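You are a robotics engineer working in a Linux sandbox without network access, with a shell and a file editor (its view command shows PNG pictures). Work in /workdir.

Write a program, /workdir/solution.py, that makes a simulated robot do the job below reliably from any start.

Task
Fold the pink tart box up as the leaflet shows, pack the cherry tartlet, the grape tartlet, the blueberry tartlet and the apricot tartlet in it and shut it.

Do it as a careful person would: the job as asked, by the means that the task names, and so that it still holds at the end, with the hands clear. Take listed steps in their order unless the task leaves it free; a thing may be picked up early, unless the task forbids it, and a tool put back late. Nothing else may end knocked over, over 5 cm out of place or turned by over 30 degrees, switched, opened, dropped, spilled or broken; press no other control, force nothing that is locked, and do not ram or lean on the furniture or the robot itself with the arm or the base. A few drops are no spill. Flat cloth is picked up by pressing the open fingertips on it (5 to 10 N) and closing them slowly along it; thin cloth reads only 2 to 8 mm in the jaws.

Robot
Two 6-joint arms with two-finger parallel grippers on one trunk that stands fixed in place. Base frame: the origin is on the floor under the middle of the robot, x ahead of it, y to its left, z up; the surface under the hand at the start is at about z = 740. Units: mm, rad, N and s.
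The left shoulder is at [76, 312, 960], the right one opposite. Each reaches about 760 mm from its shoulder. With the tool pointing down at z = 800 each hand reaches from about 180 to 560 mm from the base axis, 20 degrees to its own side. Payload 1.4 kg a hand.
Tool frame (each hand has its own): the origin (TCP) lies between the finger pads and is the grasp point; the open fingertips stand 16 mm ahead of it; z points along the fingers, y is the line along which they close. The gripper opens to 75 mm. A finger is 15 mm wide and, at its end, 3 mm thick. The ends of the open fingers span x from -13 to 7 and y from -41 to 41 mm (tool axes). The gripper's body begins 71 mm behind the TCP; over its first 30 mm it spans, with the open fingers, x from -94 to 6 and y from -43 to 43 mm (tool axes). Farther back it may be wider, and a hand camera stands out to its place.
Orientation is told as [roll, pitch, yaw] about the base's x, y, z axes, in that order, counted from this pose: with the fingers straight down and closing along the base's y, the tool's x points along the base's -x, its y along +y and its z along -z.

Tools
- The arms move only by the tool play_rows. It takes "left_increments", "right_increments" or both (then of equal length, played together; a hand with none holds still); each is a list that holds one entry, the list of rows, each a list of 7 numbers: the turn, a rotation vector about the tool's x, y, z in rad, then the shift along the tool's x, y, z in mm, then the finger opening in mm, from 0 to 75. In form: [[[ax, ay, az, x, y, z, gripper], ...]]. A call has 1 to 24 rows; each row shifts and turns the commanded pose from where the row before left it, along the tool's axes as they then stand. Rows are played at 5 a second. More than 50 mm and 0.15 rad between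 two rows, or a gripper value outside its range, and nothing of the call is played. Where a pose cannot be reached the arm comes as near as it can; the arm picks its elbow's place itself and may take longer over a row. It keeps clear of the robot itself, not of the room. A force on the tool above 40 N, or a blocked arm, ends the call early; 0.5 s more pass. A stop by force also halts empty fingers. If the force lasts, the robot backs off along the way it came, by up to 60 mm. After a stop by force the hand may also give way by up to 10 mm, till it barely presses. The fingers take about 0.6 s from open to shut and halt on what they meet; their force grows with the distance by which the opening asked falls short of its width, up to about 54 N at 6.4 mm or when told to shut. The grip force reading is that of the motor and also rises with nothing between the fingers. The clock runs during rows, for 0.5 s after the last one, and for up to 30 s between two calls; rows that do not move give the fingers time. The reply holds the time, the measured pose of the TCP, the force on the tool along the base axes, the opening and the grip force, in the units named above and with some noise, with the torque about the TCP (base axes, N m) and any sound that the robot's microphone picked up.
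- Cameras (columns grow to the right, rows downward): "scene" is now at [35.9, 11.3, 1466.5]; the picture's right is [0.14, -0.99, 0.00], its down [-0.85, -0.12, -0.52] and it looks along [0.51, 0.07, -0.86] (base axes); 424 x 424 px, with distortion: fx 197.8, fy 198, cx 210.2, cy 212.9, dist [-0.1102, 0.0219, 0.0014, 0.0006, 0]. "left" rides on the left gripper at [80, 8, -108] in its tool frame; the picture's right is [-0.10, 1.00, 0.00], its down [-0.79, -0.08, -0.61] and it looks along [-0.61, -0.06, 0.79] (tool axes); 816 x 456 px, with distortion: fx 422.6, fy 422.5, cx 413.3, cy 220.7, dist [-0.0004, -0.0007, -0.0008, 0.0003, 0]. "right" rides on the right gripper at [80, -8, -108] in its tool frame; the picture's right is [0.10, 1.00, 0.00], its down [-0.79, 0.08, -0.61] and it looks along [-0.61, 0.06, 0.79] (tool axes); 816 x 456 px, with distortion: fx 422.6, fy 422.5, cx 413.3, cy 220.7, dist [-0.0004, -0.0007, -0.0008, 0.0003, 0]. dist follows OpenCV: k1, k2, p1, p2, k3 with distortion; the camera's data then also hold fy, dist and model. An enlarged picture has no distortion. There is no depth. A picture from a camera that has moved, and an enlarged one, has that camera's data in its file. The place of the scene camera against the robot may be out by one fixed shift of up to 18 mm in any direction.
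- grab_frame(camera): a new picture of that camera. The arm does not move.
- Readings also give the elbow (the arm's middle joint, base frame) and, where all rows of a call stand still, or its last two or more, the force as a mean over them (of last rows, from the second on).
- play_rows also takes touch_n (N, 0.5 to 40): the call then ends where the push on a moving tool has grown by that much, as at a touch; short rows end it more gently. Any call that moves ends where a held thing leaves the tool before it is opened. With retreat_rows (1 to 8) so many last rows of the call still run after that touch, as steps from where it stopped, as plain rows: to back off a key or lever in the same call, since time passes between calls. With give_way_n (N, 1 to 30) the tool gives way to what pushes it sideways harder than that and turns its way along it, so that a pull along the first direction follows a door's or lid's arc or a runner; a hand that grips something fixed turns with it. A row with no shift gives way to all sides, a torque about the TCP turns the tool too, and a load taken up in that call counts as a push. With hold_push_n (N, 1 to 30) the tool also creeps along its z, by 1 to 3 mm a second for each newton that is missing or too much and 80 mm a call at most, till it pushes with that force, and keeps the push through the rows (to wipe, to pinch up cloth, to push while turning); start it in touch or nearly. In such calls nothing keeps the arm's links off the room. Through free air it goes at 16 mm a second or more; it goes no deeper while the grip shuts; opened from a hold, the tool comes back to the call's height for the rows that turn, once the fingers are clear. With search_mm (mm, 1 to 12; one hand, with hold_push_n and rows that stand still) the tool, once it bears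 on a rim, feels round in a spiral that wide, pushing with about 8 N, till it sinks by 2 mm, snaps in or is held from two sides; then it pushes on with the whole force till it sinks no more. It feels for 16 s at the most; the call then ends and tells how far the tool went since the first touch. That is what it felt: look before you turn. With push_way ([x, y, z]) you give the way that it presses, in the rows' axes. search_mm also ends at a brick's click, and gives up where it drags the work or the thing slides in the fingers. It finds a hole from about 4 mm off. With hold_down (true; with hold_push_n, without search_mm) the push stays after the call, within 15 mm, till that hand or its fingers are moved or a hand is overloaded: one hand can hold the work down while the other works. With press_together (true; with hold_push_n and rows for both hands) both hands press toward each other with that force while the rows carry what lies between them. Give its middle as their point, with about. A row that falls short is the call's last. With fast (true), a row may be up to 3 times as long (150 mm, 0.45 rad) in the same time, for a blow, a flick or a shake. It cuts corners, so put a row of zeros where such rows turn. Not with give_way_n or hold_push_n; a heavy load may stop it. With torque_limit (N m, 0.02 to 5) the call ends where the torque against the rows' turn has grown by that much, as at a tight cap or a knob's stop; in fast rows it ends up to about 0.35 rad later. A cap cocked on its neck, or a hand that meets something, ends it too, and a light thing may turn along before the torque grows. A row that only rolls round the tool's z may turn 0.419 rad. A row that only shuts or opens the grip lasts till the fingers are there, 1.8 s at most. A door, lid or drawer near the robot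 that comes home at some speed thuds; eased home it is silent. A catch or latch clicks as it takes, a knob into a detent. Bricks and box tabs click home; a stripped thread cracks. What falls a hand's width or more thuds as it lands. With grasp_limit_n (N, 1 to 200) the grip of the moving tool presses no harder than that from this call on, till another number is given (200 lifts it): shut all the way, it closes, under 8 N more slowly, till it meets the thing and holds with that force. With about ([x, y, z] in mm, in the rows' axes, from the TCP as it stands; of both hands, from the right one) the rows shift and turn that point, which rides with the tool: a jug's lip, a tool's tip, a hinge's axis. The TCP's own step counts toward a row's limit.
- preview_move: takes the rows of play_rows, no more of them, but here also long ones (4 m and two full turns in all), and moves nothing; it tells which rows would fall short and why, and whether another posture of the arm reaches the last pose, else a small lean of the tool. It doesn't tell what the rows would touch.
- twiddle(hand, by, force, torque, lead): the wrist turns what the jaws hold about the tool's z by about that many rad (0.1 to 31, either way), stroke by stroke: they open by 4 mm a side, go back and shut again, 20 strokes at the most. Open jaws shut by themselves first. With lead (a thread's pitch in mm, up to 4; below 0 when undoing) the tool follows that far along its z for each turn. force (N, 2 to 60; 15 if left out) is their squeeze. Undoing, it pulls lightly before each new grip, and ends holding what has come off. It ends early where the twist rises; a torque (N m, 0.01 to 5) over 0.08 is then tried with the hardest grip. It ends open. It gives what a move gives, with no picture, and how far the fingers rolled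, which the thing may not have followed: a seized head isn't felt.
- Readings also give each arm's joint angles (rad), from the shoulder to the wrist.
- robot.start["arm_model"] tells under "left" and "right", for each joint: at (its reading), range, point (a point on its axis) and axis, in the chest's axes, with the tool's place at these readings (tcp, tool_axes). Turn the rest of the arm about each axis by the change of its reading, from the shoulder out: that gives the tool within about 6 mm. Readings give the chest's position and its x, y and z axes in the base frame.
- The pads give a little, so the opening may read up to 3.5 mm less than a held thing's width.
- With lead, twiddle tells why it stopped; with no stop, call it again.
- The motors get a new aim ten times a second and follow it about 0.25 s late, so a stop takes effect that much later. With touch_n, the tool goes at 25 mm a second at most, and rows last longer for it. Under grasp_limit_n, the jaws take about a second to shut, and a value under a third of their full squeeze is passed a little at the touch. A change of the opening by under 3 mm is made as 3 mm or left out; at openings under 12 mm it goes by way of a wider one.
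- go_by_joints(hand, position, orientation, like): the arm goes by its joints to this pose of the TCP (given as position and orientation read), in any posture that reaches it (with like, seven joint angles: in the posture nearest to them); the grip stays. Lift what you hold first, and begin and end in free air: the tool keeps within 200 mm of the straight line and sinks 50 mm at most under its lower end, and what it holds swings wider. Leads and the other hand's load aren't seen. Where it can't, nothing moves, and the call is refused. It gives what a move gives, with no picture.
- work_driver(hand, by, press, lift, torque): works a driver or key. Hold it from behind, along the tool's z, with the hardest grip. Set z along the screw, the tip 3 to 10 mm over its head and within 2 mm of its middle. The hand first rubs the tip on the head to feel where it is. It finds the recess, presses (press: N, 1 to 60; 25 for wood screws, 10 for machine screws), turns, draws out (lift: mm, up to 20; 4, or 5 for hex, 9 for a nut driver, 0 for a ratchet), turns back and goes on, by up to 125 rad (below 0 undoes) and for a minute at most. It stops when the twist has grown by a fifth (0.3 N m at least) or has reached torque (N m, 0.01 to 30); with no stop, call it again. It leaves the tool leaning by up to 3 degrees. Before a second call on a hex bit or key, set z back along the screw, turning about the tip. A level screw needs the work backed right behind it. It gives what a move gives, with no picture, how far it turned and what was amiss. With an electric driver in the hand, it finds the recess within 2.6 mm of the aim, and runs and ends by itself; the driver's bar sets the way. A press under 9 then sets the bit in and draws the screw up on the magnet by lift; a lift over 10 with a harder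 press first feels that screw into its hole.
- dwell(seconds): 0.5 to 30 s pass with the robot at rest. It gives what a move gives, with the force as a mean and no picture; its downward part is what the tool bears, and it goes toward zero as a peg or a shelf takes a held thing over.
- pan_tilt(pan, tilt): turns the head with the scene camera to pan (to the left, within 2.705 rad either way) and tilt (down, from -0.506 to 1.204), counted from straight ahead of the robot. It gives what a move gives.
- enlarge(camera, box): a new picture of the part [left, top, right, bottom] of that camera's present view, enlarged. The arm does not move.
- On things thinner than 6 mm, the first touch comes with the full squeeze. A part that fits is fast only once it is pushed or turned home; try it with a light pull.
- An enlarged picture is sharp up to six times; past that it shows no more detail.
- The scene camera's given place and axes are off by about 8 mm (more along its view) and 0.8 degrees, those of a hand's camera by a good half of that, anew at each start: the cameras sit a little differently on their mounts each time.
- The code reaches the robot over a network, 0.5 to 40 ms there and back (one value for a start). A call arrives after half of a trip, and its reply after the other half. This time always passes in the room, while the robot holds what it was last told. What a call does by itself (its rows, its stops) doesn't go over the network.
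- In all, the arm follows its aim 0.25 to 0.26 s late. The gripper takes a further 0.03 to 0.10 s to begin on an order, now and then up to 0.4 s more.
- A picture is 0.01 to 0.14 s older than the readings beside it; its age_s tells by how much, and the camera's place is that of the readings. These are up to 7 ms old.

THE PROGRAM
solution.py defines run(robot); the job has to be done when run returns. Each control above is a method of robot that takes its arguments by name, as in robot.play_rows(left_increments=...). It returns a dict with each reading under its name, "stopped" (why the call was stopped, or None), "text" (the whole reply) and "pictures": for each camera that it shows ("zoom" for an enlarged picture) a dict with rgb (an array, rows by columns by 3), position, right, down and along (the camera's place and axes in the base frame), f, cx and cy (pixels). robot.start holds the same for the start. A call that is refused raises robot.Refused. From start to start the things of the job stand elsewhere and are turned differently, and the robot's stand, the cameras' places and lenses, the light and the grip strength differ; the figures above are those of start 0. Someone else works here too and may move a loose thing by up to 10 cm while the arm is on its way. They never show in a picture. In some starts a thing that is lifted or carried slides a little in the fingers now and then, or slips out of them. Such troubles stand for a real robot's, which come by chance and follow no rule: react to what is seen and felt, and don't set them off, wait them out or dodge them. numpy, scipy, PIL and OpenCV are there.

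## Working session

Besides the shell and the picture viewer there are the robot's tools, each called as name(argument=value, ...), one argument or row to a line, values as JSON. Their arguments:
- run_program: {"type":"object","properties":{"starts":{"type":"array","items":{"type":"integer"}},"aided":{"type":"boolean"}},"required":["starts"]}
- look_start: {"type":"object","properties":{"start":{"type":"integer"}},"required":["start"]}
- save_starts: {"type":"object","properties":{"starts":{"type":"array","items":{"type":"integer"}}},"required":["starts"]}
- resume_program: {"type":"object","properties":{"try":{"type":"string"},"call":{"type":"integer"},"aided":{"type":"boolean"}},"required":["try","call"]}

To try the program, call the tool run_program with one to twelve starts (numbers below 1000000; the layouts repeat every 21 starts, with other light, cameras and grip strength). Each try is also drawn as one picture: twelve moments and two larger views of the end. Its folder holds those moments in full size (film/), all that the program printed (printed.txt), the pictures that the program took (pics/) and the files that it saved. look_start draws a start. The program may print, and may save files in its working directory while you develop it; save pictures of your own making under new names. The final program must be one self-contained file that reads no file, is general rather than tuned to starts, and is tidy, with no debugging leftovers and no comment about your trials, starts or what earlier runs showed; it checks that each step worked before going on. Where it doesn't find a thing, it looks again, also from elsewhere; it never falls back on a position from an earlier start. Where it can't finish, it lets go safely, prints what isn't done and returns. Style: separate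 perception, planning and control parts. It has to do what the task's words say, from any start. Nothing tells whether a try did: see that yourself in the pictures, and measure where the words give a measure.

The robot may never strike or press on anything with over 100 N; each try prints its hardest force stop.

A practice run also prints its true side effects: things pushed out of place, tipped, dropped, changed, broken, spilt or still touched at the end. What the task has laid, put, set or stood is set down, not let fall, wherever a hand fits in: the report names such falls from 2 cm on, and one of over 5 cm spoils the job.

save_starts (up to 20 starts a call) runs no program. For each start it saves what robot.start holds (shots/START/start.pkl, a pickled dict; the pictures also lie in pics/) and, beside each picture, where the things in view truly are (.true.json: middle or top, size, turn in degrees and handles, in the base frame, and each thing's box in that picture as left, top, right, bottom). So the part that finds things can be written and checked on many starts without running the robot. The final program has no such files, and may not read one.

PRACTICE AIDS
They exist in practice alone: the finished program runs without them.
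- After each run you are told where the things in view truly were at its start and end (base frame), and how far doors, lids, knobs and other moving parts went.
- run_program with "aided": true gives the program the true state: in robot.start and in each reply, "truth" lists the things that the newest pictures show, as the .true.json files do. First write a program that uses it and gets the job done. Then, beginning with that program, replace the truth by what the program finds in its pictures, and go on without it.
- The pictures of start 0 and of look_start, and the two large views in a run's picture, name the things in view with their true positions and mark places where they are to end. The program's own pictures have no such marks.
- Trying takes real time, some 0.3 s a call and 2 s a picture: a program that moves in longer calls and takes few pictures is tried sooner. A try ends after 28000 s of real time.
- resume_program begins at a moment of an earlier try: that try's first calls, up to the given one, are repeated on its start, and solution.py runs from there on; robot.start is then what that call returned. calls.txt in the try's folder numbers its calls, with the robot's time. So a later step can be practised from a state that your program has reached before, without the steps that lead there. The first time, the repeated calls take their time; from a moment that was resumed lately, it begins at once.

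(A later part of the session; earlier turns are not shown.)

```bash
cd /workdir && cat src/b_perception.py | sed -n '1,330p'
```

```text
# ======================================================================================
# Perception
# ======================================================================================

def scan(*ranges):
    """Every combination of angles from some ranges.  Each range is (creases that bend alike, from, to)."""
    step = 0.035 if len(ranges) == 1 else 0.07
    choices = itertools.product(*(np.arange(low, high, step) for _, low, high in ranges))
    return [{crease: angle for (creases, _, _), angle in zip(ranges, choice) for crease in creases} for choice in choices]


class Camera:
    """A picture with its lens.  The pose's axes are right, down and along."""

    def __init__(self, picture):
        self.rgb = np.asarray(picture["rgb"])
        self.focal = vec(picture["f"], picture.get("fy") or picture["f"])
        self.centre = vec(picture["cx"], picture["cy"])
        dist = picture.get("dist")
        self.dist = np.zeros(5) if dist is None else vec(*dist)
        self.given = pose(axes(picture["along"], picture["right"]), picture["position"])
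        self.pose = self.given

    def project(self, points):
        local = (points - self.pose[:3, 3]) @ self.pose[:3, :3]
        depth = np.maximum(local[..., 2], 1.0)
        x, y = local[..., 0] / depth, local[..., 1] / depth
        k1, k2, p1, p2, k3 = self.dist
        r2 = np.minimum(x * x + y * y, 4.0)
        gain = 1 + r2 * (k1 + r2 * (k2 + r2 * k3))
        bent = np.stack([x * gain + 2 * p1 * x * y + p2 * (r2 + 2 * x * x),
                         y * gain + p1 * (r2 + 2 * y * y) + 2 * p2 * x * y], -1)
        return bent * self.focal + self.centre

    def slopes(self, points):
        """Pixels per mm of each point's motion along x, y and z."""
        at = self.project(points)
        return np.stack([self.project(points + 0.1 * axis) - at for axis in np.eye(3)], -1) / 0.1

    def shows(self, pixels, border=3):
        height, width = self.rgb.shape[:2]
        return ((pixels > border) & (pixels < vec(width, height) - 1 - border)).all(-1)


def sample(image, pixels, order=1):
    return map_coordinates(image, [pixels[..., 1], pixels[..., 0]], order=order, mode="nearest")


def image_normals(slopes, tangents, outward):
    along = unit(np.einsum("nij,nj->ni", slopes, tangents))
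    normals = along[:, ::-1] * [1, -1]
    return normals * np.sign((normals * np.einsum("nij,nj->ni", slopes, outward)).sum(1))[:, None]


def find_drops(image, pixels, normals, reach, blocked=None):
    """Along each normal, within its reach: where the image falls most steeply, and by how much."""
    steps = np.arange(-np.ceil(reach.max()) - 1.5, np.ceil(reach.max()) + 1.6, 0.5)
    lines = pixels[:, None] + normals[:, None] * steps[:, None]
    beside = 1.5 * normals[:, None, ::-1] * [1, -1]
    profile = (sample(image, lines - beside) + sample(image, lines) + sample(image, lines + beside)) / 3
    drops, steps = profile[:, :-4] - profile[:, 4:], steps[2:-2]
    if blocked is not None:
        drops = drops * (1 - sample(blocked, lines[:, 2:-2], 0))
    before, peaks, after, steps = drops[:, :-2], drops[:, 1:-1], drops[:, 2:], steps[1:-1]
    peaks = peaks * (peaks >= np.maximum(before, after)) * (np.abs(steps) <= reach[:, None])
    best = np.arange(len(peaks)), (peaks * (1 - 0.5 * (steps / (reach[:, None] + 0.5)) ** 2)).argmax(1)
    shift = 0.5 * (before[best] - after[best]) / np.minimum(before[best] - 2 * peaks[best] + after[best], -1e-6)
    return steps[best[1]] + 0.5 * np.clip(shift, -1, 1), peaks[best]


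def points_along(a, b, spacing, inset=1.5):
    length = np.linalg.norm(b - a)
    count = int((length - 2 * inset) / spacing + 0.6)
    shares = (inset + (np.arange(count) + 0.5) / max(count, 1) * (length - 2 * inset)) / length
    return a + shares[:, None] * (b - a)


def make_edge_points():
    """Points on the blank's cut edges and creases: place, direction, panel, edge, kind."""
    edges = []
    for number, panel in enumerate(PANELS.values()):
        edges += [(number, a, b, False) for a, b in panel.cuts]
        if panel.parent:
            ends = [panel.pivot[:2] + panel.axis[:2] * ((end - panel.pivot[:2]) @ panel.axis[:2]) for end in panel.outline[[0, -1]]]
            edges.append((number, *ends, True))
    rows = np.array([(*point, CARD / 2, *unit(b - a), 0, number, edge, crease)
                     for edge, (number, a, b, crease) in enumerate(edges) for point in points_along(a, b, 5.0)])
    return rows[:, :3], rows[:, 3:6], rows[:, 6].astype(int), rows[:, 7].astype(int), rows[:, 8] > 0


def make_bounds():
    """The planes that enclose each panel: outward normal, distance, and whether the card is pink there."""
    bounds = []
    for panel in PANELS.values():
        planes = [(0, 0, -1, 0, 1), (0, 0, 1, CARD, 1)]
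        middles = np.array([(a + b) / 2 for a, b in panel.cuts]).reshape(-1, 2)
        planes += [(*normal, 0, limit, not (np.abs(middles @ normal - limit) < 0.5).any()) for normal, limit in zip(panel.normals, panel.limits)]
        bounds.append(planes + planes[:1] * (10 - len(planes)))
    bounds = np.array(bounds, np.float32)
    return bounds[..., :3], bounds[..., 3], bounds[..., 4] > 0


EDGE_AT, EDGE_ALONG, EDGE_PANEL, EDGE_ID, EDGE_IS_CREASE = make_edge_points()
BOUND_NORMAL, BOUND_LIMIT, BOUND_IS_PINK = make_bounds()
MOVED_BY = np.array([[hinge in lineage(name) for hinge in HINGES] for name in PANELS])


def moved_by(creases):
    """Which panels these creases move."""
    return MOVED_BY[:, [HINGES.index(crease) for crease in creases]].any(1)


def first_hits(placed, eye, points):
    """Along the sight lines to points: the panel met first, how far before the point, and whether it is pink there."""
    normals = np.einsum("pij,pbj->pbi", placed[:, :3, :3], BOUND_NORMAL).astype(np.float32)
    room = (BOUND_LIMIT - np.einsum("pbi,pi->pb", normals, eye - placed[:, :3, 3])).astype(np.float32)[..., None]
    rates = normals @ unit(points - eye).T.astype(np.float32) + np.float32(1e-9)
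    entries = np.where(rates < 0, room / rates, 0)
    entry = entries.max(1)
    entry[(entry > np.where(rates > 0, room / rates, np.inf).min(1)) | (entry <= 0)] = np.inf
    panel, line = entry.argmin(0), np.arange(len(points))
    pink = BOUND_IS_PINK[panel, entries[panel, :, line].argmax(1)] & np.isfinite(entry[panel, line])
    return panel, np.linalg.norm(points - eye, axis=1) - entry[panel, line], pink


def visible_edges(poses, camera, wanted):
    """Of the wanted edge points, those at which pink meets something else: index, place, direction, and the way out of the pink."""
    placed, eye = np.array(list(poses.values())), camera.pose[:3, 3]
    index, side = np.repeat(np.flatnonzero(wanted), 2), np.tile([[1.0], [-1.0]], (wanted.sum(), 1))
    frames, crease = placed[EDGE_PANEL[index]], EDGE_IS_CREASE[index, None]
    points = np.einsum("nij,nj->ni", frames[:, :3, :3], EDGE_AT[index]) + frames[:, :3, 3]
    along = np.einsum("nij,nj->ni", frames[:, :3, :3], EDGE_ALONG[index])
    across = unit(cross(along, points - eye))
    points += side * CARD / 2 * np.where(crease, across, frames[:, :3, 2])
    depth = (points - eye) @ camera.pose[:3, 2]
    shown = camera.shows(camera.project(points)) & (depth > 30)
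    index, points, along, across, crease, depth = (values[shown] for values in (index, points, along, across, crease, depth))
    wide = np.maximum(1.6 * depth[:, None] / camera.focal[0], np.where(crease, 1.8, 1.0))
    near = np.where(crease, wide, 0.3)
    panel, before, pink = (values.reshape(4, -1) for values in
                           first_hits(placed, eye, np.vstack([points + way * across for way in (-wide, -near, near, wide)])))
    hidden = (before > np.where(crease.T, 6, 2.5)) & (panel != EDGE_PANEL[index])
    usable = (pink[0] == pink[1]) & (pink[1] != pink[2]) & (pink[2] == pink[3]) & ~hidden[1:3].any(0)
    return index[usable], points[usable], along[usable], (across * np.where(pink[0], 1, -1)[:, None])[usable]


def outlines(poses, names=PANELS):
    """The corners of each panel."""
    return [apply(poses[name], [(*corner, z) for corner in PANELS[name].outline for z in (0, CARD)]) for name in names]


def finger_edges(opening):
    """Points, directions and outward normals of the fingers' outline as their own camera sees it."""
    pieces = [((6.5, 2.36, 13.3), (6.5, 6.37, -9.3), 8, EY), ((6.5, 6.97, -12.3), (6.5, 23.56, -52), 10, EY),
              ((6.5, 0.9, 14.26), (6.5, 2.1, 14.26), 3, EZ)]
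    if opening > 50:
        pieces += [((-8.68, 0, 12.26), (-19.25, 0, 0.1), 5, -EY), ((-20.25, 0, -1.9), (-42.23, 0, -35), 8, -EY)]
    rows = [np.r_[(point + EY * opening / 2) * side, np.subtract(b, a) * side, outward * side]
            for side in (vec(1, 1, 1), vec(1, -1, 1)) for a, b, count, outward in pieces
            for point in np.linspace(a, b, count)]
    return np.split(np.array(rows), 3, axis=1)


UNCLIPPED = np.float32(np.arange(256) + 30 * np.exp((np.arange(256) - 255) / 10))


def glare(rgb):
    """Where the picture is overexposed, from 0 to 1."""
    return np.clip((rgb.min(2) - np.float32(243)) / 10, 0, 1)


def pinkness(rgb):
    """An image in which the card's faces are bright, and its cut edges, the table and the robot are dark."""
    return cv2.GaussianBlur(UNCLIPPED[rgb] @ np.float32([1, -2, 1]) + 30 * glare(rgb), (0, 0), 0.8)


def card_odds(rgb, blocked):
    """From -1 where the colour speaks against card to 1 where it speaks for it; 0 where it cannot be told."""
    image, lit = pinkness(rgb), rgb[..., 0] > min(110, np.median(rgb[..., 0]) - 1)
    faintest = np.clip(np.percentile(image[lit], 25) + 22, 20, 38)
    return np.clip((image - faintest) / 12, -1, 1) * (1 - 0.97 * glare(rgb)) * (1 - blocked)


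def robot_shapes(tool, joints, opening):
    """Convex pieces that enclose one arm, as (corners, padding)."""
    def block(xs, ys, zs):
        return apply(tool, [(x, y, z) for x in xs for y in ys for z in zs])

    shapes = [(block((-94, 6), (-48, 48), (-101, -60)), 3), (apply(tool, [(-44, 0, -95), (-44, 0, -175)]), 35),
              (apply(tool, [(-20, 0, -125), (80, 0, -120)]), 14), (apply(tool, [(80, 0, -110)]), 24),
              (joints[4:6], 50), (joints[3:5], 55), (joints[2:4], 50), (joints[1:3], 55)]
    for s in (1, -1):
        finger = [(7, 0, 15), (-8, 0, 15), (7, 3, 15), (-8, 3, 15), (7, 0, -62), (7, 27, -62), (-70, 0, -62), (-70, 27, -62)]
        shapes.append((apply(tool, (finger + EY * opening / 2) * [1, s, 1]), 2))
    return shapes


BALL = np.vstack([np.eye(3), -np.eye(3), unit(np.indices((2, 2, 2)).reshape(3, -1).T - 0.5)])


def paint_shapes(camera, shapes):
    mask = np.zeros(camera.rgb.shape[:2], np.uint8)
    for corners, padding in shapes:
        cloud = (corners[:, None] + padding * BALL).reshape(-1, 3) if padding else corners
        depth = (cloud - camera.pose[:3, 3]) @ camera.pose[:3, 2]
        if (depth > 15).sum() >= 3:
            pixels = np.clip(camera.project(cloud[depth > 15]), -8000, 8000).astype(np.int32)
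            cv2.fillConvexPoly(mask, cv2.convexHull(pixels), 1)
    return mask


def top_pixels(camera, corner, size, scale, height=TABLE):
    """Where a level grid lies in the picture: its rows run along x from the corner, its columns along y."""
    grid = np.indices((size[0] // scale, size[1] // scale)).transpose(1, 2, 0) * scale + corner
    return camera.project(np.dstack([grid, np.full(grid.shape[:2], height)])).astype(np.float32)


def top_view(camera, pixels):
    return cv2.remap(camera.rgb, pixels[..., 0], pixels[..., 1], cv2.INTER_LINEAR).astype(np.float32)


def find_box(camera, blocked, near, angles, yaws):
    """Place and turn of the box on the table, and how well a pink patch there has its shape (up to 1).

    The shape is the one that the box would show near a place, with its creases at these angles.
    """
    corner, scale, half, eye = vec(-250, -1000), 4, 95, camera.pose[:3, 3]
    pixels = top_pixels(camera, corner, (1300, 2000), scale)
    view = (sample(card_odds(camera.rgb, blocked), pixels) * camera.shows(pixels)).astype(np.float32)
    found = []
    for yaw in yaws:
        shape = np.zeros((2 * half + 1, 2 * half + 1), np.float32)
        for corners in outlines(fold(pose(turn(EZ * yaw), (*near, TABLE)), angles)):
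            shadow = eye + (corners - eye) * (TABLE - eye[2]) / (corners[:, 2:] - eye[2])
            cv2.fillConvexPoly(shape, cv2.convexHull(np.round((shadow[:, :2] - near) / scale + half).astype(np.int32)[:, ::-1]), 1)
        ring = cv2.dilate(shape, np.ones((13, 13))) - shape
        _, score, _, (column, row) = cv2.minMaxLoc(cv2.matchTemplate(view, shape / shape.sum() - ring / ring.sum(), cv2.TM_CCORR))
        found.append((score / 2, *(corner + scale * (vec(row, column) + half)), yaw))
    score, *place = max(found)
    return place, score


OUTLINE_DEPTH = 4.0
FILLINGS = vec((0.82, 0.16, 0.0), (0.02, 0.82, -0.7), (0.18, -0.03, 0.08), (0.35, 0.95, -2.2))
FILLING_SPREADS = vec((0.17, 0.1, 0.25), (0.08, 0.13, 0.33), (0.1, 0.15, 0.25), (0.18, 0.22, 0.4))


def find_tartlets(camera, blocked, middle, span):
    """For each kind of tartlet that shows within a span of a place: where the middle of its rim is.

    A tartlet is a ring of crust; its kind is told by the redness, yellowness and roughness of what fills it.
    """
    scale, height, corner = 2, TABLE + BOARD + TART_HEIGHT - OUTLINE_DEPTH, middle[:2] - span
    pixels = top_pixels(camera, corner, (2 * span, 2 * span), scale, height)
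    red, green, blue = np.log(top_view(camera, pixels) + 12).transpose(2, 0, 1)
    shown = (camera.shows(pixels) & (sample(blocked, pixels, 0) == 0)).astype(np.float32)
    x, y = scale * (np.indices((37, 37)) - 18)
    radius, sector = np.hypot(x, y), np.floor(np.arctan2(y, x) / (np.pi / 4)) % 8

    def mean(image, where):
        return cv2.filter2D(image, -1, (where / where.sum()).astype(np.float32))

    crust = np.clip(red - blue, 0, 1.1)
    rims = np.array([mean(crust, (sector == k) & (abs(radius - 23.5) < 2.5)) for k in range(8)])
    around = np.array([mean(np.maximum(crust, 0.8 * (1 - shown)), (sector == k) & (abs(radius - 33) < 2.5)) for k in range(8)])
    roundness = np.sort(rims - around, 0)[3:6].mean(0) - np.maximum(0.7 - np.sort(rims, 0)[1], 0) - (mean(shown, radius < 24) < 0.8)
    roughness = np.abs(green - cv2.GaussianBlur(green, (0, 0), 2))
    filling, ring = (np.dstack([mean(red - green, where), mean(green - blue, where)]) for where in (radius < 15, abs(radius - 23.5) < 2.5))
    looks = np.dstack([filling, np.log(np.maximum(2 * mean(roughness, radius < 15), 0.07))])
    odd = np.array([np.linalg.norm((looks - usual) / spread, axis=2) for usual, spread in zip(FILLINGS, FILLING_SPREADS)])
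    scores = np.minimum(roundness, 0.2 + 0.3 * roundness) - 0.04 * odd - (odd > 4.5) - (np.linalg.norm(filling - ring, axis=2) < 0.1)
    found, grid = {}, corner + scale * np.indices(roundness.shape).transpose(1, 2, 0)
    while scores.max() > 0.04:
        kind, row, column = np.unravel_index(scores.argmax(), scores.shape)
        place, share = fit_tartlet(camera, blocked, vec(*grid[row, column], height))
        if share > 0.55:
            found[TARTLETS[kind]], scores[kind] = place + EZ * OUTLINE_DEPTH, -1
        scores[:, np.linalg.norm(grid - grid[row, column], axis=2) < (45 if share > 0.55 else 12)] = -1
    return found


def fit_tartlet(camera, blocked, guess):
    """The middle of a tartlet's rim from its outline, and the share of that outline that fits.

    The outline's radius may be a little off, too; a filling that is more orange than the crust counts as crust.
    """
    angles = np.linspace(0, 2 * np.pi, 90, endpoint=False)
    outward = np.c_[np.cos(angles), np.sin(angles), 0 * angles]
    rgb = camera.rgb.astype(np.float32)
    image = cv2.GaussianBlur(100 * np.log((rgb[..., 0] + 40) / (rgb[..., 2] + 40)), (0, 0), 1.0)
    image = np.minimum(image, np.median(sample(image, camera.project(guess + 24 * outward))) + 8)
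    change, doubt, share = np.zeros(4), vec(10, 10, 6, 0.35), 0.0
    for reach in (12, 9, 6, 4, 3, 3):
        points = guess + change[:3] + (TART_RADIUS + change[3]) * outward
        pixels = camera.project(points)
        wall_shows = (unit(camera.pose[:3, 3] - points) * (outward - TART_TAPER * EZ)).sum(1) > 0
        seen = camera.shows(pixels) & (sample(blocked, pixels, 0) == 0) & ~wall_shows
        if seen.sum() < 15:
            return guess, 0.0
        slopes = camera.slopes(points[seen])
        normals = image_normals(slopes, cross(EZ, outward[seen]), outward[seen])
        pull = np.einsum("ni,nij->nj", normals, slopes)
        size = np.linalg.norm(pull, axis=1)
        miss, drop = find_drops(image, pixels[seen], normals, reach * np.linalg.norm(pull[:, :2], axis=1), blocked)
        pull, miss, step = np.c_[pull, (pull * outward[seen]).sum(1)] / size[:, None], miss / size, np.zeros(4)
        for _ in range(4):
            weights = (drop > 6) * 0.5 / (1 + ((miss - pull @ step) / max(2, reach / 2)) ** 2) ** 2
            step = np.linalg.solve(np.diag(doubt ** -2.0) + pull.T @ (pull * weights[:, None]), pull.T @ (weights * miss) - change / doubt ** 2)
        change, share = change + step, ((drop > 6) & (np.abs(miss - pull @ step) < 1.6)).mean()
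    return guess + change[:3], share


WOBBLE = vec(0.0015, 0.0015, 0.002, 0.003, 0.003, 0.003)
WOBBLE_REACH = 0.8


class Tracker:
    """Kalman filter over the arms' and cameras' errors and the box's place and crease angles."""

    def __init__(self, chains):
        self.chains = chains
        spreads = {"head": [12] * 3 + [0.012] * 3, "box": [20, 20, 0.1, 0.0005, 0.0005, 0.05], "creases": [0.002] * len(HINGES)}
        for hand in HANDS:
            spreads.update({(hand, "joints"): [0.03] * 6, (hand, "wobble"): WOBBLE,
                            (hand, "base"): [8, 8, 5, 0.015, 0.015, 0.002], (hand, "mount"): [4] * 3 + [0.007] * 3})
        ends = np.cumsum([len(spread) for spread in spreads.values()])
        self.part = {key: np.arange(end - len(spread), end) for (key, spread), end in zip(spreads.items(), ends)}
        self.cov = np.diag(np.concatenate(list(spreads.values())) ** 2)
```

```bash
cd /workdir && cat src/b_perception.py | sed -n '330,630p'
```

```text
        self.cov = np.diag(np.concatenate(list(spreads.values())) ** 2)
        self.x = np.zeros(len(self.cov))
        self.x[self.part["box"][2]] = TABLE
        self.seen_at = {hand: np.zeros(6) for hand in HANDS}

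    def get(self, *key):
        return self.x[self.part[key if len(key) > 1 else key[0]]]

    # ---- what is believed ----

    def box(self):
        values = self.get("box")
        return pose(turn(EZ * values[5]) @ turn([*values[3:5], 0]), values[:3])

    def angles(self):
        return dict(zip(HINGES, self.get("creases")))

    def panels(self):
        return fold(self.box(), self.angles())

    def is_locked(self):
        """Whether the tabs hold the front wall: without them it springs back from upright."""
        return self.angles()["front"] > 1.35

    def arm_errors(self, hand, q):
        """The arm's true base pose, and what to add to its joint readings near posture q."""
        base = self.get(hand, "base")
        lasting = np.exp(-np.linalg.norm(q - self.seen_at[hand]) / WOBBLE_REACH)
        return (pose(position=base[:3]) @ turn_about(self.chains[hand].points[0], base[3:]),
                self.get(hand, "joints") + lasting * self.get(hand, "wobble"))

    def links(self, hand, q):
        base, offsets = self.arm_errors(hand, q)
        tool, points, directions = self.chains[hand].links(q + offsets)
        return base @ tool, apply(base, points), directions @ base[:3, :3].T

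    def solve(self, hand, goal, near):
        """Joint readings at which the tool truly stands at a pose, and the miss."""
        base, offsets = self.arm_errors(hand, near)
        q, miss = self.chains[hand].solve(np.linalg.inv(base) @ goal, near + offsets)
        return q - self.arm_errors(hand, q - offsets)[1], miss

    def mount(self, hand):
        s = 1 if hand == "left" else -1
        error = self.get(hand, "mount")
        return pose(turn(error[3:]) @ axes((-0.609, -0.06 * s, 0.791), (-0.097 * s, 0.995, 0)), vec(80, 8 * s, -108) + error[:3])

    def place(self, camera, source, q=None):
        """Set a camera's pose to the believed one; return the filter's entries that move it, and their twists."""
        if source == "head":
            error = self.get("head")
            camera.pose = pose(position=error[:3]) @ turn_about(camera.given[:3, 3], error[3:]) @ camera.given
            return self.part["head"], rigid_twists(camera.pose[:3, 3])
        tool, points, directions = self.links(source, q)
        camera.pose = tool @ self.mount(source)
        joints = hinge_twist(points, directions)
        return (np.concatenate([self.part[source, key] for key in ("joints", "wobble", "base", "mount")]),
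                np.vstack([joints, joints, rigid_twists(points[0]), rigid_twists(camera.pose[:3, 3], tool[:3, :3])]))

    # ---- what has been done ----

    def reset(self, index, value, spread):
        self.x[index] = value
        self.cov[index, :] = self.cov[:, index] = 0
        self.cov[index, index] = np.square(spread)

    def expect(self, crease, angle, spread):
        self.reset(self.part["creases"][HINGES.index(crease)], angle, spread)

    def disturb(self, shift, twist, by=(0, 0, 0)):
        """Allow for what a hand may have done to the box, and to those raised panels that nothing holds."""
        index = self.part["box"][[0, 1, 5]]
        self.x[index] += by
        self.cov[index, index] += np.square([shift, shift, twist])
        held = HELD_BY_TABS if self.is_locked() else ()
        for index, (crease, angle) in zip(self.part["creases"], self.angles().items()):
            self.cov[index, index] += 0.025 ** 2 * (abs(angle) > 0.1 and crease not in held)

    def arm_moved(self, hand, q):
        lasting = np.exp(-np.linalg.norm(q - self.seen_at[hand]) / WOBBLE_REACH) * 0.9
        index = self.part[hand, "wobble"]
        self.x[index] *= lasting
        self.cov[index, :] *= lasting
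        self.cov[:, index] *= lasting
        self.cov[index, index] += (1 - lasting ** 2) * WOBBLE ** 2
        self.seen_at[hand] = q.copy()

    # ---- what is seen ----

    def update(self, measure, reaches):
        """Iterated, robust update.  measure(reach, cov) gives rows of (jacobian, miss, spread, weight)."""
        prior, information = self.x.copy(), np.linalg.inv(self.cov)
        total = information
        for reach in reaches:
            jacobian, miss, spread, weight = measure(reach)
            step = np.zeros_like(prior)
            for scale in (max(1.0, reach / 2), max(1.0, reach / 4), max(1.0, reach / 8)):
                left = (miss - jacobian @ step) / spread
                weights = weight / (spread * scale) ** 2 / (1 + (left / (1.5 * scale)) ** 2) ** 2
                total = information + jacobian.T @ (jacobian * weights[:, None])
                step = np.linalg.solve(total, jacobian.T @ (weights * miss) - information @ (self.x - prior))
            self.x = self.x + step
        self.cov = np.linalg.inv(total)
        self.cov = (self.cov + self.cov.T) / 2
        return np.abs(miss - jacobian @ step) < 2.5 * spread

    def see_fingers(self, camera, hand, opening):
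        """Find how the hand's camera sits from the outline of its own fingers."""
        darkness = -cv2.GaussianBlur(camera.rgb.astype(np.float32).mean(2), (0, 0), 0.7)
        points, along, outward = finger_edges(opening)

        def measure(reach):
            camera.pose = self.mount(hand)
            slopes = camera.slopes(points)
            normals = image_normals(slopes, along, outward)
            miss, drop = find_drops(darkness, camera.project(points), normals, np.full(len(points), reach))
            pull = np.einsum("ni,nij->nj", normals, slopes)
            jacobian = np.zeros((len(points), len(self.x)))
            jacobian[:, self.part[hand, "mount"]] = -np.hstack([pull, cross(points, pull)]) @ rigid_twists(camera.pose[:3, 3]).T
            return jacobian, miss, np.full(len(points), 0.5), 0.5 * (drop > 15)

        return self.update(measure, (35, 25, 15, 8, 4, 2, 2)).mean()

    def edges_in_view(self, camera, poses, blocked, panels):
        """Of the chosen panels' edge points that the camera sees: index, place, pixel, normal, slopes and depth."""
        index, points, along, outward = visible_edges(poses, camera, panels[EDGE_PANEL])
        pixels = camera.project(points)
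        keep = sample(blocked, pixels, 0) == 0
        slopes, depth = camera.slopes(points[keep]), (points[keep] - camera.pose[:3, 3]) @ camera.pose[:3, 2]
        return index[keep], points[keep], pixels[keep], image_normals(slopes, along[keep], outward[keep]), slopes, depth

    def align(self, camera, blocked, panels):
        """Move the box, by some 3 cm at most, to where the edges of these panels best part the pink from the rest."""
        _, points, _, outward = visible_edges(self.panels(), camera, panels[EDGE_PANEL])
        if len(points) < 10:
            return
        image, middle, few = pinkness(camera.rgb), points.mean(0), slice(None, None, len(points) // 120 + 1)
        shifts, found = 3.0 * (np.indices((21, 21, 1)).reshape(3, -1).T - (10, 10, 0)), []
        for twist in np.arange(-0.15, 0.151, 0.025):
            turned = turn_about(middle, EZ * twist)
            inner, outer = (camera.project(apply(turned, (points + way * outward)[few]) + shifts[:, None]) for way in (-2.5, 2.5))
            gains = np.clip((sample(image, inner, 0) - sample(image, outer, 0)) / 18, 0, 1) - 0.3
            scores = (gains * camera.shows(inner) * (1 - sample(blocked, outer, 0))).sum(1) - 0.1 * np.linalg.norm(shifts, axis=1)
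            found.append((scores.max() - 20 * abs(twist), twist, *(apply(turned, self.box()[:3, 3]) + shifts[scores.argmax()])))
        _, twist, *place = max(found)
        way = (place - self.box()[:3, 3])[:2]
        self.disturb(3 + 0.3 * np.linalg.norm(way), 0.02 + 0.3 * abs(twist), (*way, twist))

    def choose(self, camera, blocked, candidates):
        """Of several settings of some creases, the one whose area and edges the picture bears out best."""
        image, moved, scores = pinkness(camera.rgb), moved_by(candidates[0]), []
        names, poses, angles = np.array(list(PANELS)), self.panels(), self.angles()
        scale = np.linalg.norm(np.vstack(outlines(poses, names[moved])).mean(0) - camera.pose[:3, 3]) / camera.focal[0]
        odds = card_odds(camera.rgb, blocked | paint_shapes(camera, [(corners, 0) for corners in outlines(poses, names[~moved])]))
        for candidate in candidates:
            poses = fold(self.box(), {**angles, **candidate})
            area = odds[paint_shapes(camera, [(corners, 0) for corners in outlines(poses, names[moved])]) > 0].sum() * scale ** 2
            index, _, pixels, normals, _, depth = self.edges_in_view(camera, poses, blocked, moved)
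            drop = find_drops(image, pixels, normals, 0.8 + 0.9 * camera.focal[0] / depth, blocked)[1] if len(index) else depth
            surprise = sum(abs(angle - angles[crease]) for crease, angle in candidate.items())
            scores.append(area / 25 + (np.clip(drop / 18, 0, 1) - 0.4).sum() - 2 * surprise)
        self.last_scores = np.array(scores)
        return candidates[int(np.argmax(scores))]

    def see_box(self, camera, source, q, blocked, ignore=()):
        """Fit the box's edges in a picture.  Returns how many edge points fit, and how many are in view."""
        image = pinkness(camera.rgb)
        cap = np.ones(len(self.x))
        cap[self.part["creases"]] = np.minimum(0.08 / np.sqrt(np.diag(self.cov)[self.part["creases"]]), 1)
        doubt, last = self.cov * np.outer(cap, cap), {}

        def measure(reach):
            entries, twists = self.place(camera, source, q)
            poses = self.panels()
            index, points, pixels, normals, slopes, depth = self.edges_in_view(camera, poses, blocked, ~moved_by(ignore))
            jacobian = np.zeros((len(index), len(self.x)))
            if len(index) == 0:
                last.update(index=index, found=np.zeros(0, bool), pixels=pixels, normals=pixels, miss=depth)
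                return jacobian, depth, depth, depth
            pull = np.einsum("ni,nij->nj", normals, slopes)
            lines = np.hstack([pull, cross(points, pull)])
            creases = np.array([hinge_twist(apply(poses[name], PANELS[name].pivot), poses[name][:3, :3] @ PANELS[name].axis)
                                for name in HINGES])
            jacobian[:, entries] = -lines @ twists.T
            jacobian[:, self.part["box"]] = lines @ rigid_twists(poses["base"][:3, 3]).T
            jacobian[:, self.part["creases"]] = lines @ creases.T * MOVED_BY[EDGE_PANEL[index]]
            spread = np.hypot(0.4, np.where(EDGE_IS_CREASE[index], 0.6, 0.25) * camera.focal[0] / depth)
            unsure = np.sqrt(np.einsum("ni,ij,nj->n", jacobian, doubt, jacobian))
            miss, drop = find_drops(image, pixels, normals, np.minimum(3 * unsure + 3 * spread, reach + spread), blocked)
            found = drop > 6
            crowd = np.bincount(EDGE_ID[index], found)[EDGE_ID[index]]
            last.update(index=index, found=found, pixels=pixels, normals=normals, miss=miss)
            return jacobian, miss, spread, found / (1 + crowd / 4)

        fits = self.update(measure, (70, 45, 30, 20, 12, 7, 4, 2, 2)) & last["found"]
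        self.place(camera, source, q)
        self.last_fit = dict(last, fits=fits)
        return fits.sum(), len(fits)

    def explain(self, camera, source, q, blocked, scans, coarse):
        """Like see_box, but first each scan's best setting is taken for its creases, after a coarse search if asked for."""
        unknown = [crease for scan in scans for crease in scan[0]]
        self.place(camera, source, q)
        if coarse:
            self.align(camera, blocked, ~moved_by(unknown))
        if scans:
            doubt = self.cov.copy()
            self.see_box(camera, source, q, blocked, unknown)
            self.cov = doubt
        for scan in scans:
            for crease, angle in self.choose(camera, blocked, scan).items():
                self.expect(crease, angle, 0.25)
        return self.see_box(camera, source, q, blocked)


class Eyes:
    """Takes the pictures and keeps the tracker up to date with them."""

    def __init__(self, robot, arms, tracker):
        self.robot, self.arms, self.tracker = robot, arms, tracker
        self.wide, self.carrying = None, False

    def turn_head(self, point):
        self.robot.pan_tilt(pan=float(np.arctan2(point[1], point[0])), tilt=1.05)

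    def find_box(self):
        """Look for the box all over the table.  Returns whether it was found."""
        self.wide, tracker = Camera(self.robot.grab_frame(camera="scene")["pictures"]["scene"]), self.tracker
        tracker.place(self.wide, "head")
        yaws = np.radians(np.arange(-180, 180, 4))
        place, score = find_box(self.wide, self.robot_mask(self.wide, "head"), (400, -150), tracker.angles(), yaws)
        if score > 0.45:
            tracker.reset(tracker.part["box"][[0, 1, 5]], place, [15, 15, 0.05])
        return score > 0.45

    def zoom(self, point, radius):
        """The head's enlarged view of what lies within a radius of a point."""
        half = max(36, radius * self.wide.focal[0] / ((point - self.wide.pose[:3, 3]) @ self.wide.pose[:3, 2]))
        middle = np.clip(self.wide.project(point), half, len(self.wide.rgb) - 1 - half)
        box = [int(v) for v in (*(middle - half), *(middle + half))]
        camera = Camera(self.robot.enlarge(camera="scene", box=box)["pictures"]["zoom"])
        self.tracker.place(camera, "head")
        return camera

    def hand_view(self, hand):
        camera = Camera(self.robot.grab_frame(camera=hand)["pictures"][hand])
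        self.tracker.arm_moved(hand, self.arms[hand].q)
        self.tracker.place(camera, hand, self.arms[hand].q)
        return camera

    def robot_mask(self, camera, source):
        """Where the arms, and a tartlet that the left one carries, are in a picture."""
        shapes = [(apply(self.tracker.links("left", self.arms["left"].q)[0], [(0, 0, 8)]), 34)] if self.carrying else []
        for hand, arm in self.arms.items():
            own = robot_shapes(*self.tracker.links(hand, arm.q)[:2], arm.opening)
            shapes += own if hand != source else own[:1] + own[-2:]
        return paint_shapes(camera, shapes)

    def fit(self, camera, source, scans=()):
        """Update the box from a picture.  Each scan lists the possible settings of creases whose angles are open.

        Returns the share of the edges in view that fit; where that is too small, nothing is changed.
        """
        tracker, q = self.tracker, None if source == "head" else self.arms[source].q
        before, blocked, outcomes = (tracker.x, tracker.cov), self.robot_mask(camera, source), []
        for coarse in (False, True):
            tracker.x, tracker.cov = (values.copy() for values in before)
            fitting, seen = tracker.explain(camera, source, q, blocked, scans, coarse)
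            outcomes.append((2 * fitting - seen - 10 * coarse, fitting, seen, (tracker.x, tracker.cov)))
            if fitting >= 0.88 * seen:
                break
        _, fitting, seen, after = max(outcomes, key=lambda outcome: outcome[0])
        self.last_share = fitting / max(seen, 1), fitting, len(outcomes)
        tracker.x, tracker.cov = after if fitting > 0.5 * seen + 4 else before
        tracker.place(camera, source, q)
        return fitting / seen if seen >= 25 else float(source != "head")

    def look(self, hand, scans=()):
        return self.fit(self.hand_view(hand), hand, scans)

    def look_from_head(self, along, radius, scans=()):
        """Look at what lies within a radius of a point on the box's long axis."""
        return self.fit(self.zoom(apply(self.tracker.box(), (0, along, 20)), radius), "head", scans)

    def see_tartlets(self, source, middle, span, with_box=False):
        camera = self.zoom(middle, span) if source == "head" else self.hand_view(source)
        if with_box:
            self.fit(camera, source)
        return find_tartlets(camera, self.robot_mask(camera, source), middle, span)

    def check_mount(self, hand):
        camera = self.hand_view(hand)
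        self.tracker.see_fingers(camera, hand, self.arms[hand].opening)
        self.tracker.place(camera, hand, self.arms[hand].q)
        return self.fit(camera, hand)
```

```bash
cd /workdir && sed -n '/CP.*raise the back/,$p' runs/085_start102/out.txt | cut -c1-260 | head -80; cat dev/dbg.py
```

```text
== CP 574 t=962 raise the back wall | (401,-206,1)y-4 NS=90 FS=89 NBE=86 FBE=91 back=34 flap=52 NW=93 FW=90 
#576 grip_side r[-58 14 14][-107 14 15] e[-1 4 -1] F[-0 -2 7] g50/0 | back=33 
#580 move_box r[-103 76 16] e[7 1 0] F[2 -2 0] g2/32 | (387,-134,3)y0t1 
#584 leave_side r[-109 77 17] e[1 1 1] F[-2 -0 0] g2/32 | (381,-132,3)y1t1 
#586 leave_side r[-86 78 86][-126 75 85] e[4 1 0] F[-1 0 -2] g40/0 | (381,-132,1)y1 
  look#588 r 0.92 328 err(3,9,-0) 
  tarts#590 h a[496 241 777]e[-2  5  6] g[396 251 779]e[-3  4  8] c[406 336 779]e[-2  4  8] b[508 327 776]e[1 6 5]
  grasp cherry [ 8.27  0.32  0.1  -1.29]
  tarts#592 l c[407 342 773]e[-1 10  2] g[398 257 772]e[-1 10  1] b[506 331 773]e[-1 10  2]
#593 lower_to l[36 428 43][30 500 42] e[4 -0 0] F[-4 -1 0] g72/0 | 
  tarts#596 l c[406 343 772]e[-2 11  1]
#597 lower_to l[31 428 16][24 499 15] e[-1 -2 -2] F[0 -0 2] g72/0 | 
  held 47.3 2.4 [408.0, 334.0, 762.0] inbox[ 35.13 465.46  22.  ] tilt0
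#602 set_down_tartlet l[34 443 50][30 491 50] e[3 2 -1] F[-1 1 -4] g47/2 | 
#603 set_down_tartlet l[10 21 81][56 33 81] e[4 -3 8] F[-6 6 -0] g47/2 | 
  look#604 l 0.97 69 err(3,9,-0) 
  over [416.0, -110.0, 825.0] inbox[35.38 21.39 85.  ] tilt3
#605 lower_to l[8 23 37][54 36 37] e[2 -1 5] F[0 0 2] g47/2 | 
#609 lower_to l[6 21 13][52 33 13] e[1 -3 5] F[0 0 2] g47/3 | 
  down [412.0, -109.0, 753.0] inbox[31.4  22.46 13.  ] tilt0
#613 set_down_tartlet l[-11 44 64][61 65 64] e[2 5 -9] F[5 -5 -1] g75/0 | 
  look#614 l 0.96 81c err(7,14,0) 
  tarts#614 l c[417 -93 765]e[ 5 16  3]
  set [412.0, -109.0, 753.0] inbox[31.4  22.46 13.  ] tilt0
  grasp grape [ 8.03  0.16 -0.12 -0.63]
  tarts#616 l a[494 249 772]e[-4 13  1] g[396 260 773]e[-3 13  2]
#617 lower_to l[9 343 42][20 414 42] e[2 1 -1] F[0 -0 2] g72/0 | 
  tarts#620 l g[398 258 772]e[-1 11  1]
#621 lower_to l[12 338 18][23 410 17] e[2 -2 -1] F[0 1 2] g72/0 | 
  held 46.8 3.7 [399.0, 248.0, 762.0] inbox[ 24.63 379.63  22.  ] tilt0
#625 set_down_tartlet l[17 354 50][23 400 51] e[5 1 -2] F[-1 -0 -2] g47/3 | 
#626 set_down_tartlet l[-46 7 80][-18 44 80] e[6 -5 7] F[-5 8 -1] g47/3 | 
  look#627 l 0.99 222c err(2,7,-1) 
  over [358.0, -105.0, 821.0] inbox[-22.53  27.4   81.  ] tilt2
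#628 lower_to l[-47 9 36][-19 47 36] e[5 -2 4] F[1 0 2] g47/4 | 
#631 lower_to l[-50 7 12][-23 45 11] e[2 -4 3] F[1 -2 2] g47/3 | 
  down [351.0, -110.0, 753.0] inbox[-29.61  22.52  13.  ] tilt0
#635 set_down_tartlet l[-63 8 68][-20 69 69] e[4 2 -4] F[6 -6 -0] g75/0 | 
  look#636 l 0.99 255c err(2,9,-1) 
  tarts#636 l c[407 -97 769]e[-5 12  7] g[349 -95 766]e[ 0 11  4]
  set [349.0, -106.0, 753.0] inbox[-31.54  26.55  13.  ] tilt0
  grasp blueberry [ 7.65  0.4   0.07 -1.75]
  tarts#638 l a[498 251 772]e[ 0 15  1] b[507 335 772]e[ 0 14  1]
#639 lower_to l[132 420 45][128 492 44] e[4 -2 3] F[-6 -1 0] g72/0 | 
  tarts#642 l b[506 333 772]e[-1 12  1]
#643 lower_to l[129 421 20][124 492 21] e[2 1 3] F[-0 1 2] g72/0 | 
  held 46.8 3.0 [508.0, 319.0, 762.0] inbox[134.85 448.71  22.  ] tilt0
#647 set_down_tartlet l[130 429 49][127 475 49] e[4 -3 -3] F[0 1 -3] g47/3 | 
#649 set_down_tartlet l[-5 -41 78][-51 -32 77] e[2 -2 5] F[-4 4 0] g47/2 | 
  look#650 l 0.53 39c err(2,9,-1) 
  look#653 h 0.93 291 err(3,7,-1) 
  look#654 h 0.96 312 err(3,7,-1) 
Carrying the blueberry tartlet: the box has moved.
Carrying the blueberry tartlet: the left arm cannot reach [ 354. -154.  862.].
Carrying the blueberry tartlet: the left arm cannot reach [ 354. -154.  862.].
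Moving the blueberry tartlet: it could not be set down.
#655 get_clear l[-15 -4 140][-81 7 145] e[6 0 1] F[2 -2 -2] g67/0 | 
  tarts#658 h a[497 240 778]e[-1  4  7]
  tarts#659 h g[346 -97 776]e[-3  9 14] b[ 349 -159  773]e[-4  9 11] c[ 407 -100  774]e[-5  9 12]
  grasp apricot [ 0.46  0.56 -0.14 -1.36]
  tarts#661 l a[500 248 773]e[ 2 12  2]
#662 lower_to l[118 339 46][128 410 46] e[3 3 3] F[-6 0 1] g72/0 | 
  tarts#665 l a[499 247 772]e[ 1 11  1]
#666 lower_to l[114 338 19][123 409 19] e[0 3 1] F[0 1 2] g72/0 | 
  held 48.3 2.2 [498.0, 234.0, 762.0] inbox[123.37 363.9   22.  ] tilt0
#671 set_down_tartlet l[114 345 49][121 393 48] e[-1 -1 -3] F[0 0 -4] g48/2 | 
#672 set_down_tartlet l[14 -51 83][61 -41 84] e[2 -7 11] F[0 -0 0] g48/3 | 
  look#673 l 0.75 66c err(2,22,-1) back=28/32
  over [424.0, -182.0, 836.0] inbox[ 42.12 -50.74  96.  ] tilt4
#674 lower_to l[7 -43 23][55 -33 23] e[-4 1 -9] F[7 -8 -2] g48/2 | 
#678 lower_to l[16 -49 20][63 -39 21] e[4 -5 13] F[0 2 2] g48/2 | 
  down [418.0, -153.0, 756.0] inbox[ 36.63 -21.64  16.  ] tilt6
#682 set_down_tartlet l[-8 -9 63][66 8 62] e[1 6 -10] F[6 -6 -1] g75/0 | 
  look#683 l 0.98 86c err(4,11,0) 
  tarts#683 l a[ 422 -139  765]e[ 3 15  3] b[ 357 -154  765]e[ 5 14  3]
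  set [419.0, -154.0, 753.0] inbox[ 37.61 -22.66  13.  ] tilt0
  look#686 h 0.94 426 err(2,7,-0) 
== CP 686 t=1127 pack the tartlets | (381,-132,1)y1 NS=91 FS=89 NBE=86 FBE=91 back=32 lid=-1 flap=52 NW=93 FW=90 
  look#688 l 0.90 157 err(2,7,-0) 
#689 clamp_box l[-65 41 35][-90 40 35] e[4 0 1] F[-1 3 2] g26/0 | 


# ---- development only ----
import pickle, time, os, builtins, sys, traceback
def print(*a):
    with open('out.txt','a') as f: builtins.print(*a,file=f)
TN={'near side':'right side','far side':'left side','near front ear':'right front ear','far front ear':'left front ear','near back ear':'right back ear','far back ear':'left back ear','front':'front wall','rim':'wall top','inner':'inner wall','back':'back wall','lid':'lid','flap':'lid flap','near wing':'right lid wing','far wing':'left lid wing'}
def ab(n): return ''.join(w[0] for w in n.split()).upper() if ' ' in n else n
class Log:
    def __init__(s,robot):
        s.r=robot; s.log=[]; s.start=robot.start; s.Refused=robot.Refused; s.truth={}; s.clock=0; s.n=0; s.take(robot.start); s.said={}; s.verbose=False; s.last={}
    def take(s,r):
        s.now={t['name']:t for t in r.get('truth') or []}; s.truth.update(s.now); s.clock=r.get('clock',s.clock); s.last=r
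    def __getattr__(s,n):
        f=getattr(s.r,n)
        def g(**k):
            r=f(**k); s.take(r); s.n+=1
            s.log.append((n,k,{a:b for a,b in r.items() if a not in('pictures','text')}))
            for w in r.get('text','').split('\n'):
                if len(w)<300 and re.search('sound|heard|click|thud|microphone',w): print('   SOUND',s.n,w,[a for a in r if re.search('sound|hear|click|micro',a)])
            return r
        return g
    def tart(s,k):
        t=s.truth.get(k+' tartlet'); b=s.truth.get('pink tart box')
        if not t: return ''
        return f"{t['centre']} inbox{(vec(*t['centre'])-[*b['centre'][:2],740])@turn(EZ*np.radians(b['yaw']-180))} tilt{t['tilt']}"+('' if k+' tartlet' in s.now else ' (old)')
    def ang(s,k):
        t=s.truth.get('pink tart box '+TN[k]); return t['now'] if t else np.nan
    def tr(s,full=False):
        """what changed in the truth"""
        b=s.now.get('pink tart box'); o=''
        if b:
            t=f"({b['centre'][0]:.0f},{b['centre'][1]:.0f},{b['centre'][2]-740:.0f})y{(b['yaw']%360)-180:.0f}"+(f"t{b['tilt']}" if b['tilt'] else '')
            if full or t!=s.said.get('box'): o=t+' '
            s.said['box']=t
        for k,v in TN.items():
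            t=s.now.get('pink tart box '+v)
            if t and (abs(t['now']-s.said.get(k,0))>0.9 or full and abs(t['now'])>1): o+=f"{ab(k)}={t['now']:.0f} "; s.said[k]=t['now']
        return o
def overlay(T,cam,name):
    im=np.ascontiguousarray(cam.rgb.copy()); f=T.last_fit
    for p,ok in zip(f['pixels'],f['fits']): cv2.circle(im,tuple(np.round(p).astype(int)),1,(0,255,0) if ok else (0,0,255),-1)
    cv2.imwrite(name+'.jpg',im[...,::-1],[cv2.IMWRITE_JPEG_QUALITY,88])
def caller():
    for f in traceback.extract_stack()[::-1]:
        if f.name not in ('caller','play','move','follow','fit','look','look_from_head','check_mount','dplay','dfit'): return f.name
def state_of(J):
    return dict(T={k:v for k,v in J.tracker.__dict__.items() if k not in('chains','see_fingers')},arms={h:{k:v for k,v in a.__dict__.items() if k!='chain'} for h,a in J.arms.items()},clicks=J.motion.clicks,wide=J.eyes.wide and J.eyes.wide.__dict__,
                chains={h:a.chain.__dict__ for h,a in J.arms.items()},job={k:v for k,v in J.__dict__.items() if k not in('motion','arms','tracker','eyes','R') and not callable(v)})
def restore(J,s):
    J.tracker.__dict__.update(s['T']); J.__dict__.update(s['job']); J.motion.clicks=s.get('clicks',0)
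    J.__dict__.setdefault('vacated',[])
    for h,a in J.arms.items(): a.__dict__.update(s['arms'][h]); a.chain.__dict__.update(s['chains'][h])
    J.eyes.wide=Camera.__new__(Camera); J.eyes.wide.__dict__.update(s['wide'])
def mark(J,tag=''):
    R=J.R; pickle.dump(dict(state_of(J),n=R.n,truth=R.truth,clock=R.clock),open(f'cp{R.n}.pkl','wb')); print(f'== CP {R.n} t={R.clock:.0f} {tag} | {R.tr(True)}')
def resumed(J):
    """load the checkpoint that belongs to this moment"""
    import glob
    R=J.R
    if R.clock<1: return None
    for f in sorted(glob.glob('/workdir/runs/*/cp*.pkl'),reverse=True):
        s=pickle.load(open(f,'rb'))
        if abs(s['clock']-R.clock)<1.5 and abs(s['arms']['right']['opening']-R.start['right_opening'])<2 and np.abs(np.array(R.start['right_joint angles'])[Chain.USED]-s['arms']['right']['motors']).max()<0.012:
            restore(J,s); R.n=s['n']; R.truth={**s['truth'],**R.truth}; print('resumed',f); return s['n']
    raise SystemExit('no checkpoint '+str((R.clock,R.start['right_opening'],R.start['right_joint angles'])))
def instrument(J,R):
    J.R=R; M,E,T=J.motion,J.eyes,J.tracker; play,fit=M.play,E.fit; dry=type(R.r).__name__=='Fake'
    def dplay(tracks,free=False,**k):
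        if dry: [R.r.low(T.links(h,q)[0],op,min(M.arms[h].chain.margin(q),q[2]-0.3)) for h in tracks for q,_,op in tracks[h]]
        try: play(tracks,free,**k)
        finally:
            t=R.tr()
            if (not free and R.verbose) or ('=' in t):
                o=f'#{R.n} {caller()}'
                for h in tracks:
                    a=M.arms[h]; Bi=np.linalg.inv(T.box()); to=Bi@M.tool(h); w=a.opening
                    tips=sorted((apply(to,TIP+s*EY*w/2) for s in (1,-1)),key=lambda p:np.linalg.norm(p[:2]-[0,-100]))
                    f=lambda v:'['+' '.join(f'{x:.0f}' for x in v)+']'
                    o+=f" {h[0]}"+(f(tips[0])+f(tips[1]) if w>8 else f(apply(to,TIP)))+f" e{f(apply(to,TIP)-apply(Bi@M.aim(h),TIP))} F{f(a.force)} g{w:.0f}/{R.last.get(h+'_grip_force',0):.0f}"
                print(o,'|',t)
    def dfit(cam,source,scans=()):
        K=[k for s in scans for k in s[0]]
        if dry:
            for k in K*(source!='head'): T.expect(k,DRY(k,T.angles()[k]),0.01)
            return 1
        pickle.dump(dict(state_of(J),cam=dict(cam.__dict__,rgb=cv2.imencode('.png',cam.rgb)[1]),source=source,scans=scans,truth={k:R.ang(k) for k in TN},box=R.truth.get('pink tart box')),open(f'look{R.n:04d}.pkl','wb'))
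        r=fit(cam,source,scans); overlay(T,cam,f'o{R.n:04d}_{source}'); b=T.get('box'); tb=R.truth.get('pink tart box'); sh=E.last_share
        if tb and sh[0]>0.85 and sh[1]>60: J.gauge=b[[0,1,5]]-vec(*tb['centre'][:2],np.radians(tb['yaw']%360-180))
        bad=' '.join(f'{ab(k)}={np.degrees(v):.0f}/{R.ang(k):.0f}'+'!'*bool(abs(np.degrees(v)-R.ang(k))>6) for k,v in T.angles().items() if k in K or abs(np.degrees(v)-R.ang(k))>4)
        e=f"err({b[0]-tb['centre'][0]:.0f},{b[1]-tb['centre'][1]:.0f},{np.degrees(b[5])-(tb['yaw']%360-180):.0f})" if tb else f'est({b[0]:.0f},{b[1]:.0f},{np.degrees(b[5]):.0f})'
        print(f'  look#{R.n} {source[0]} {sh[0]:.2f} {sh[1]}{"c"*(sh[2]-1)} {e} {bad}'+(' score' if scans else ''))
        return r
    st=E.see_tartlets
    def dst(source,middle,span,with_box=False):
        if dry: return {k:getattr(J,'put',{}).get(k,vec(*R.truth[k+' tartlet']['centre'][:2],771)) for k in TARTLETS}
        f=st(source,middle,span,with_box)
        print(f'  tarts#{R.n} {source[0]}',*(f"{k[0]}{p.round().astype(int)}e{(p-R.truth.get(k+' tartlet',dict(centre=p))['centre']-9*EZ).round().astype(int)}" for k,p in f.items()))
        return f
    E.see_tartlets=dst
    if dry:
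        sd=J.set_down_tartlet
        def dsd(goal,*a):
            J.put={**getattr(J,'put',{}),J.kind:goal()}; sd(goal,*a)
        J.set_down_tartlet=dsd
    M.play,E.fit=dplay,dfit
    if dry: T.see_fingers=lambda *a: 1
def DRY(k,a): return 0.7 if k=='front' else min(1.62,a*2+0.25)
def run(robot):
    np.set_printoptions(precision=2,suppress=True,linewidth=200)
    R=Log(robot); J=Job(R); instrument(J,R)
    try: exp(J,resumed(J))
    except Failed as e:
        print('FAILED',e,[f.name+':'+str(f.lineno) for f in traceback.extract_tb(e.__traceback__)][1:]); 
        if type(robot).__name__=='Fake': raise
    finally: pickle.dump(R.log,open('log.pkl','wb')); print('END',R.n,R.clock,R.tr(True))
```

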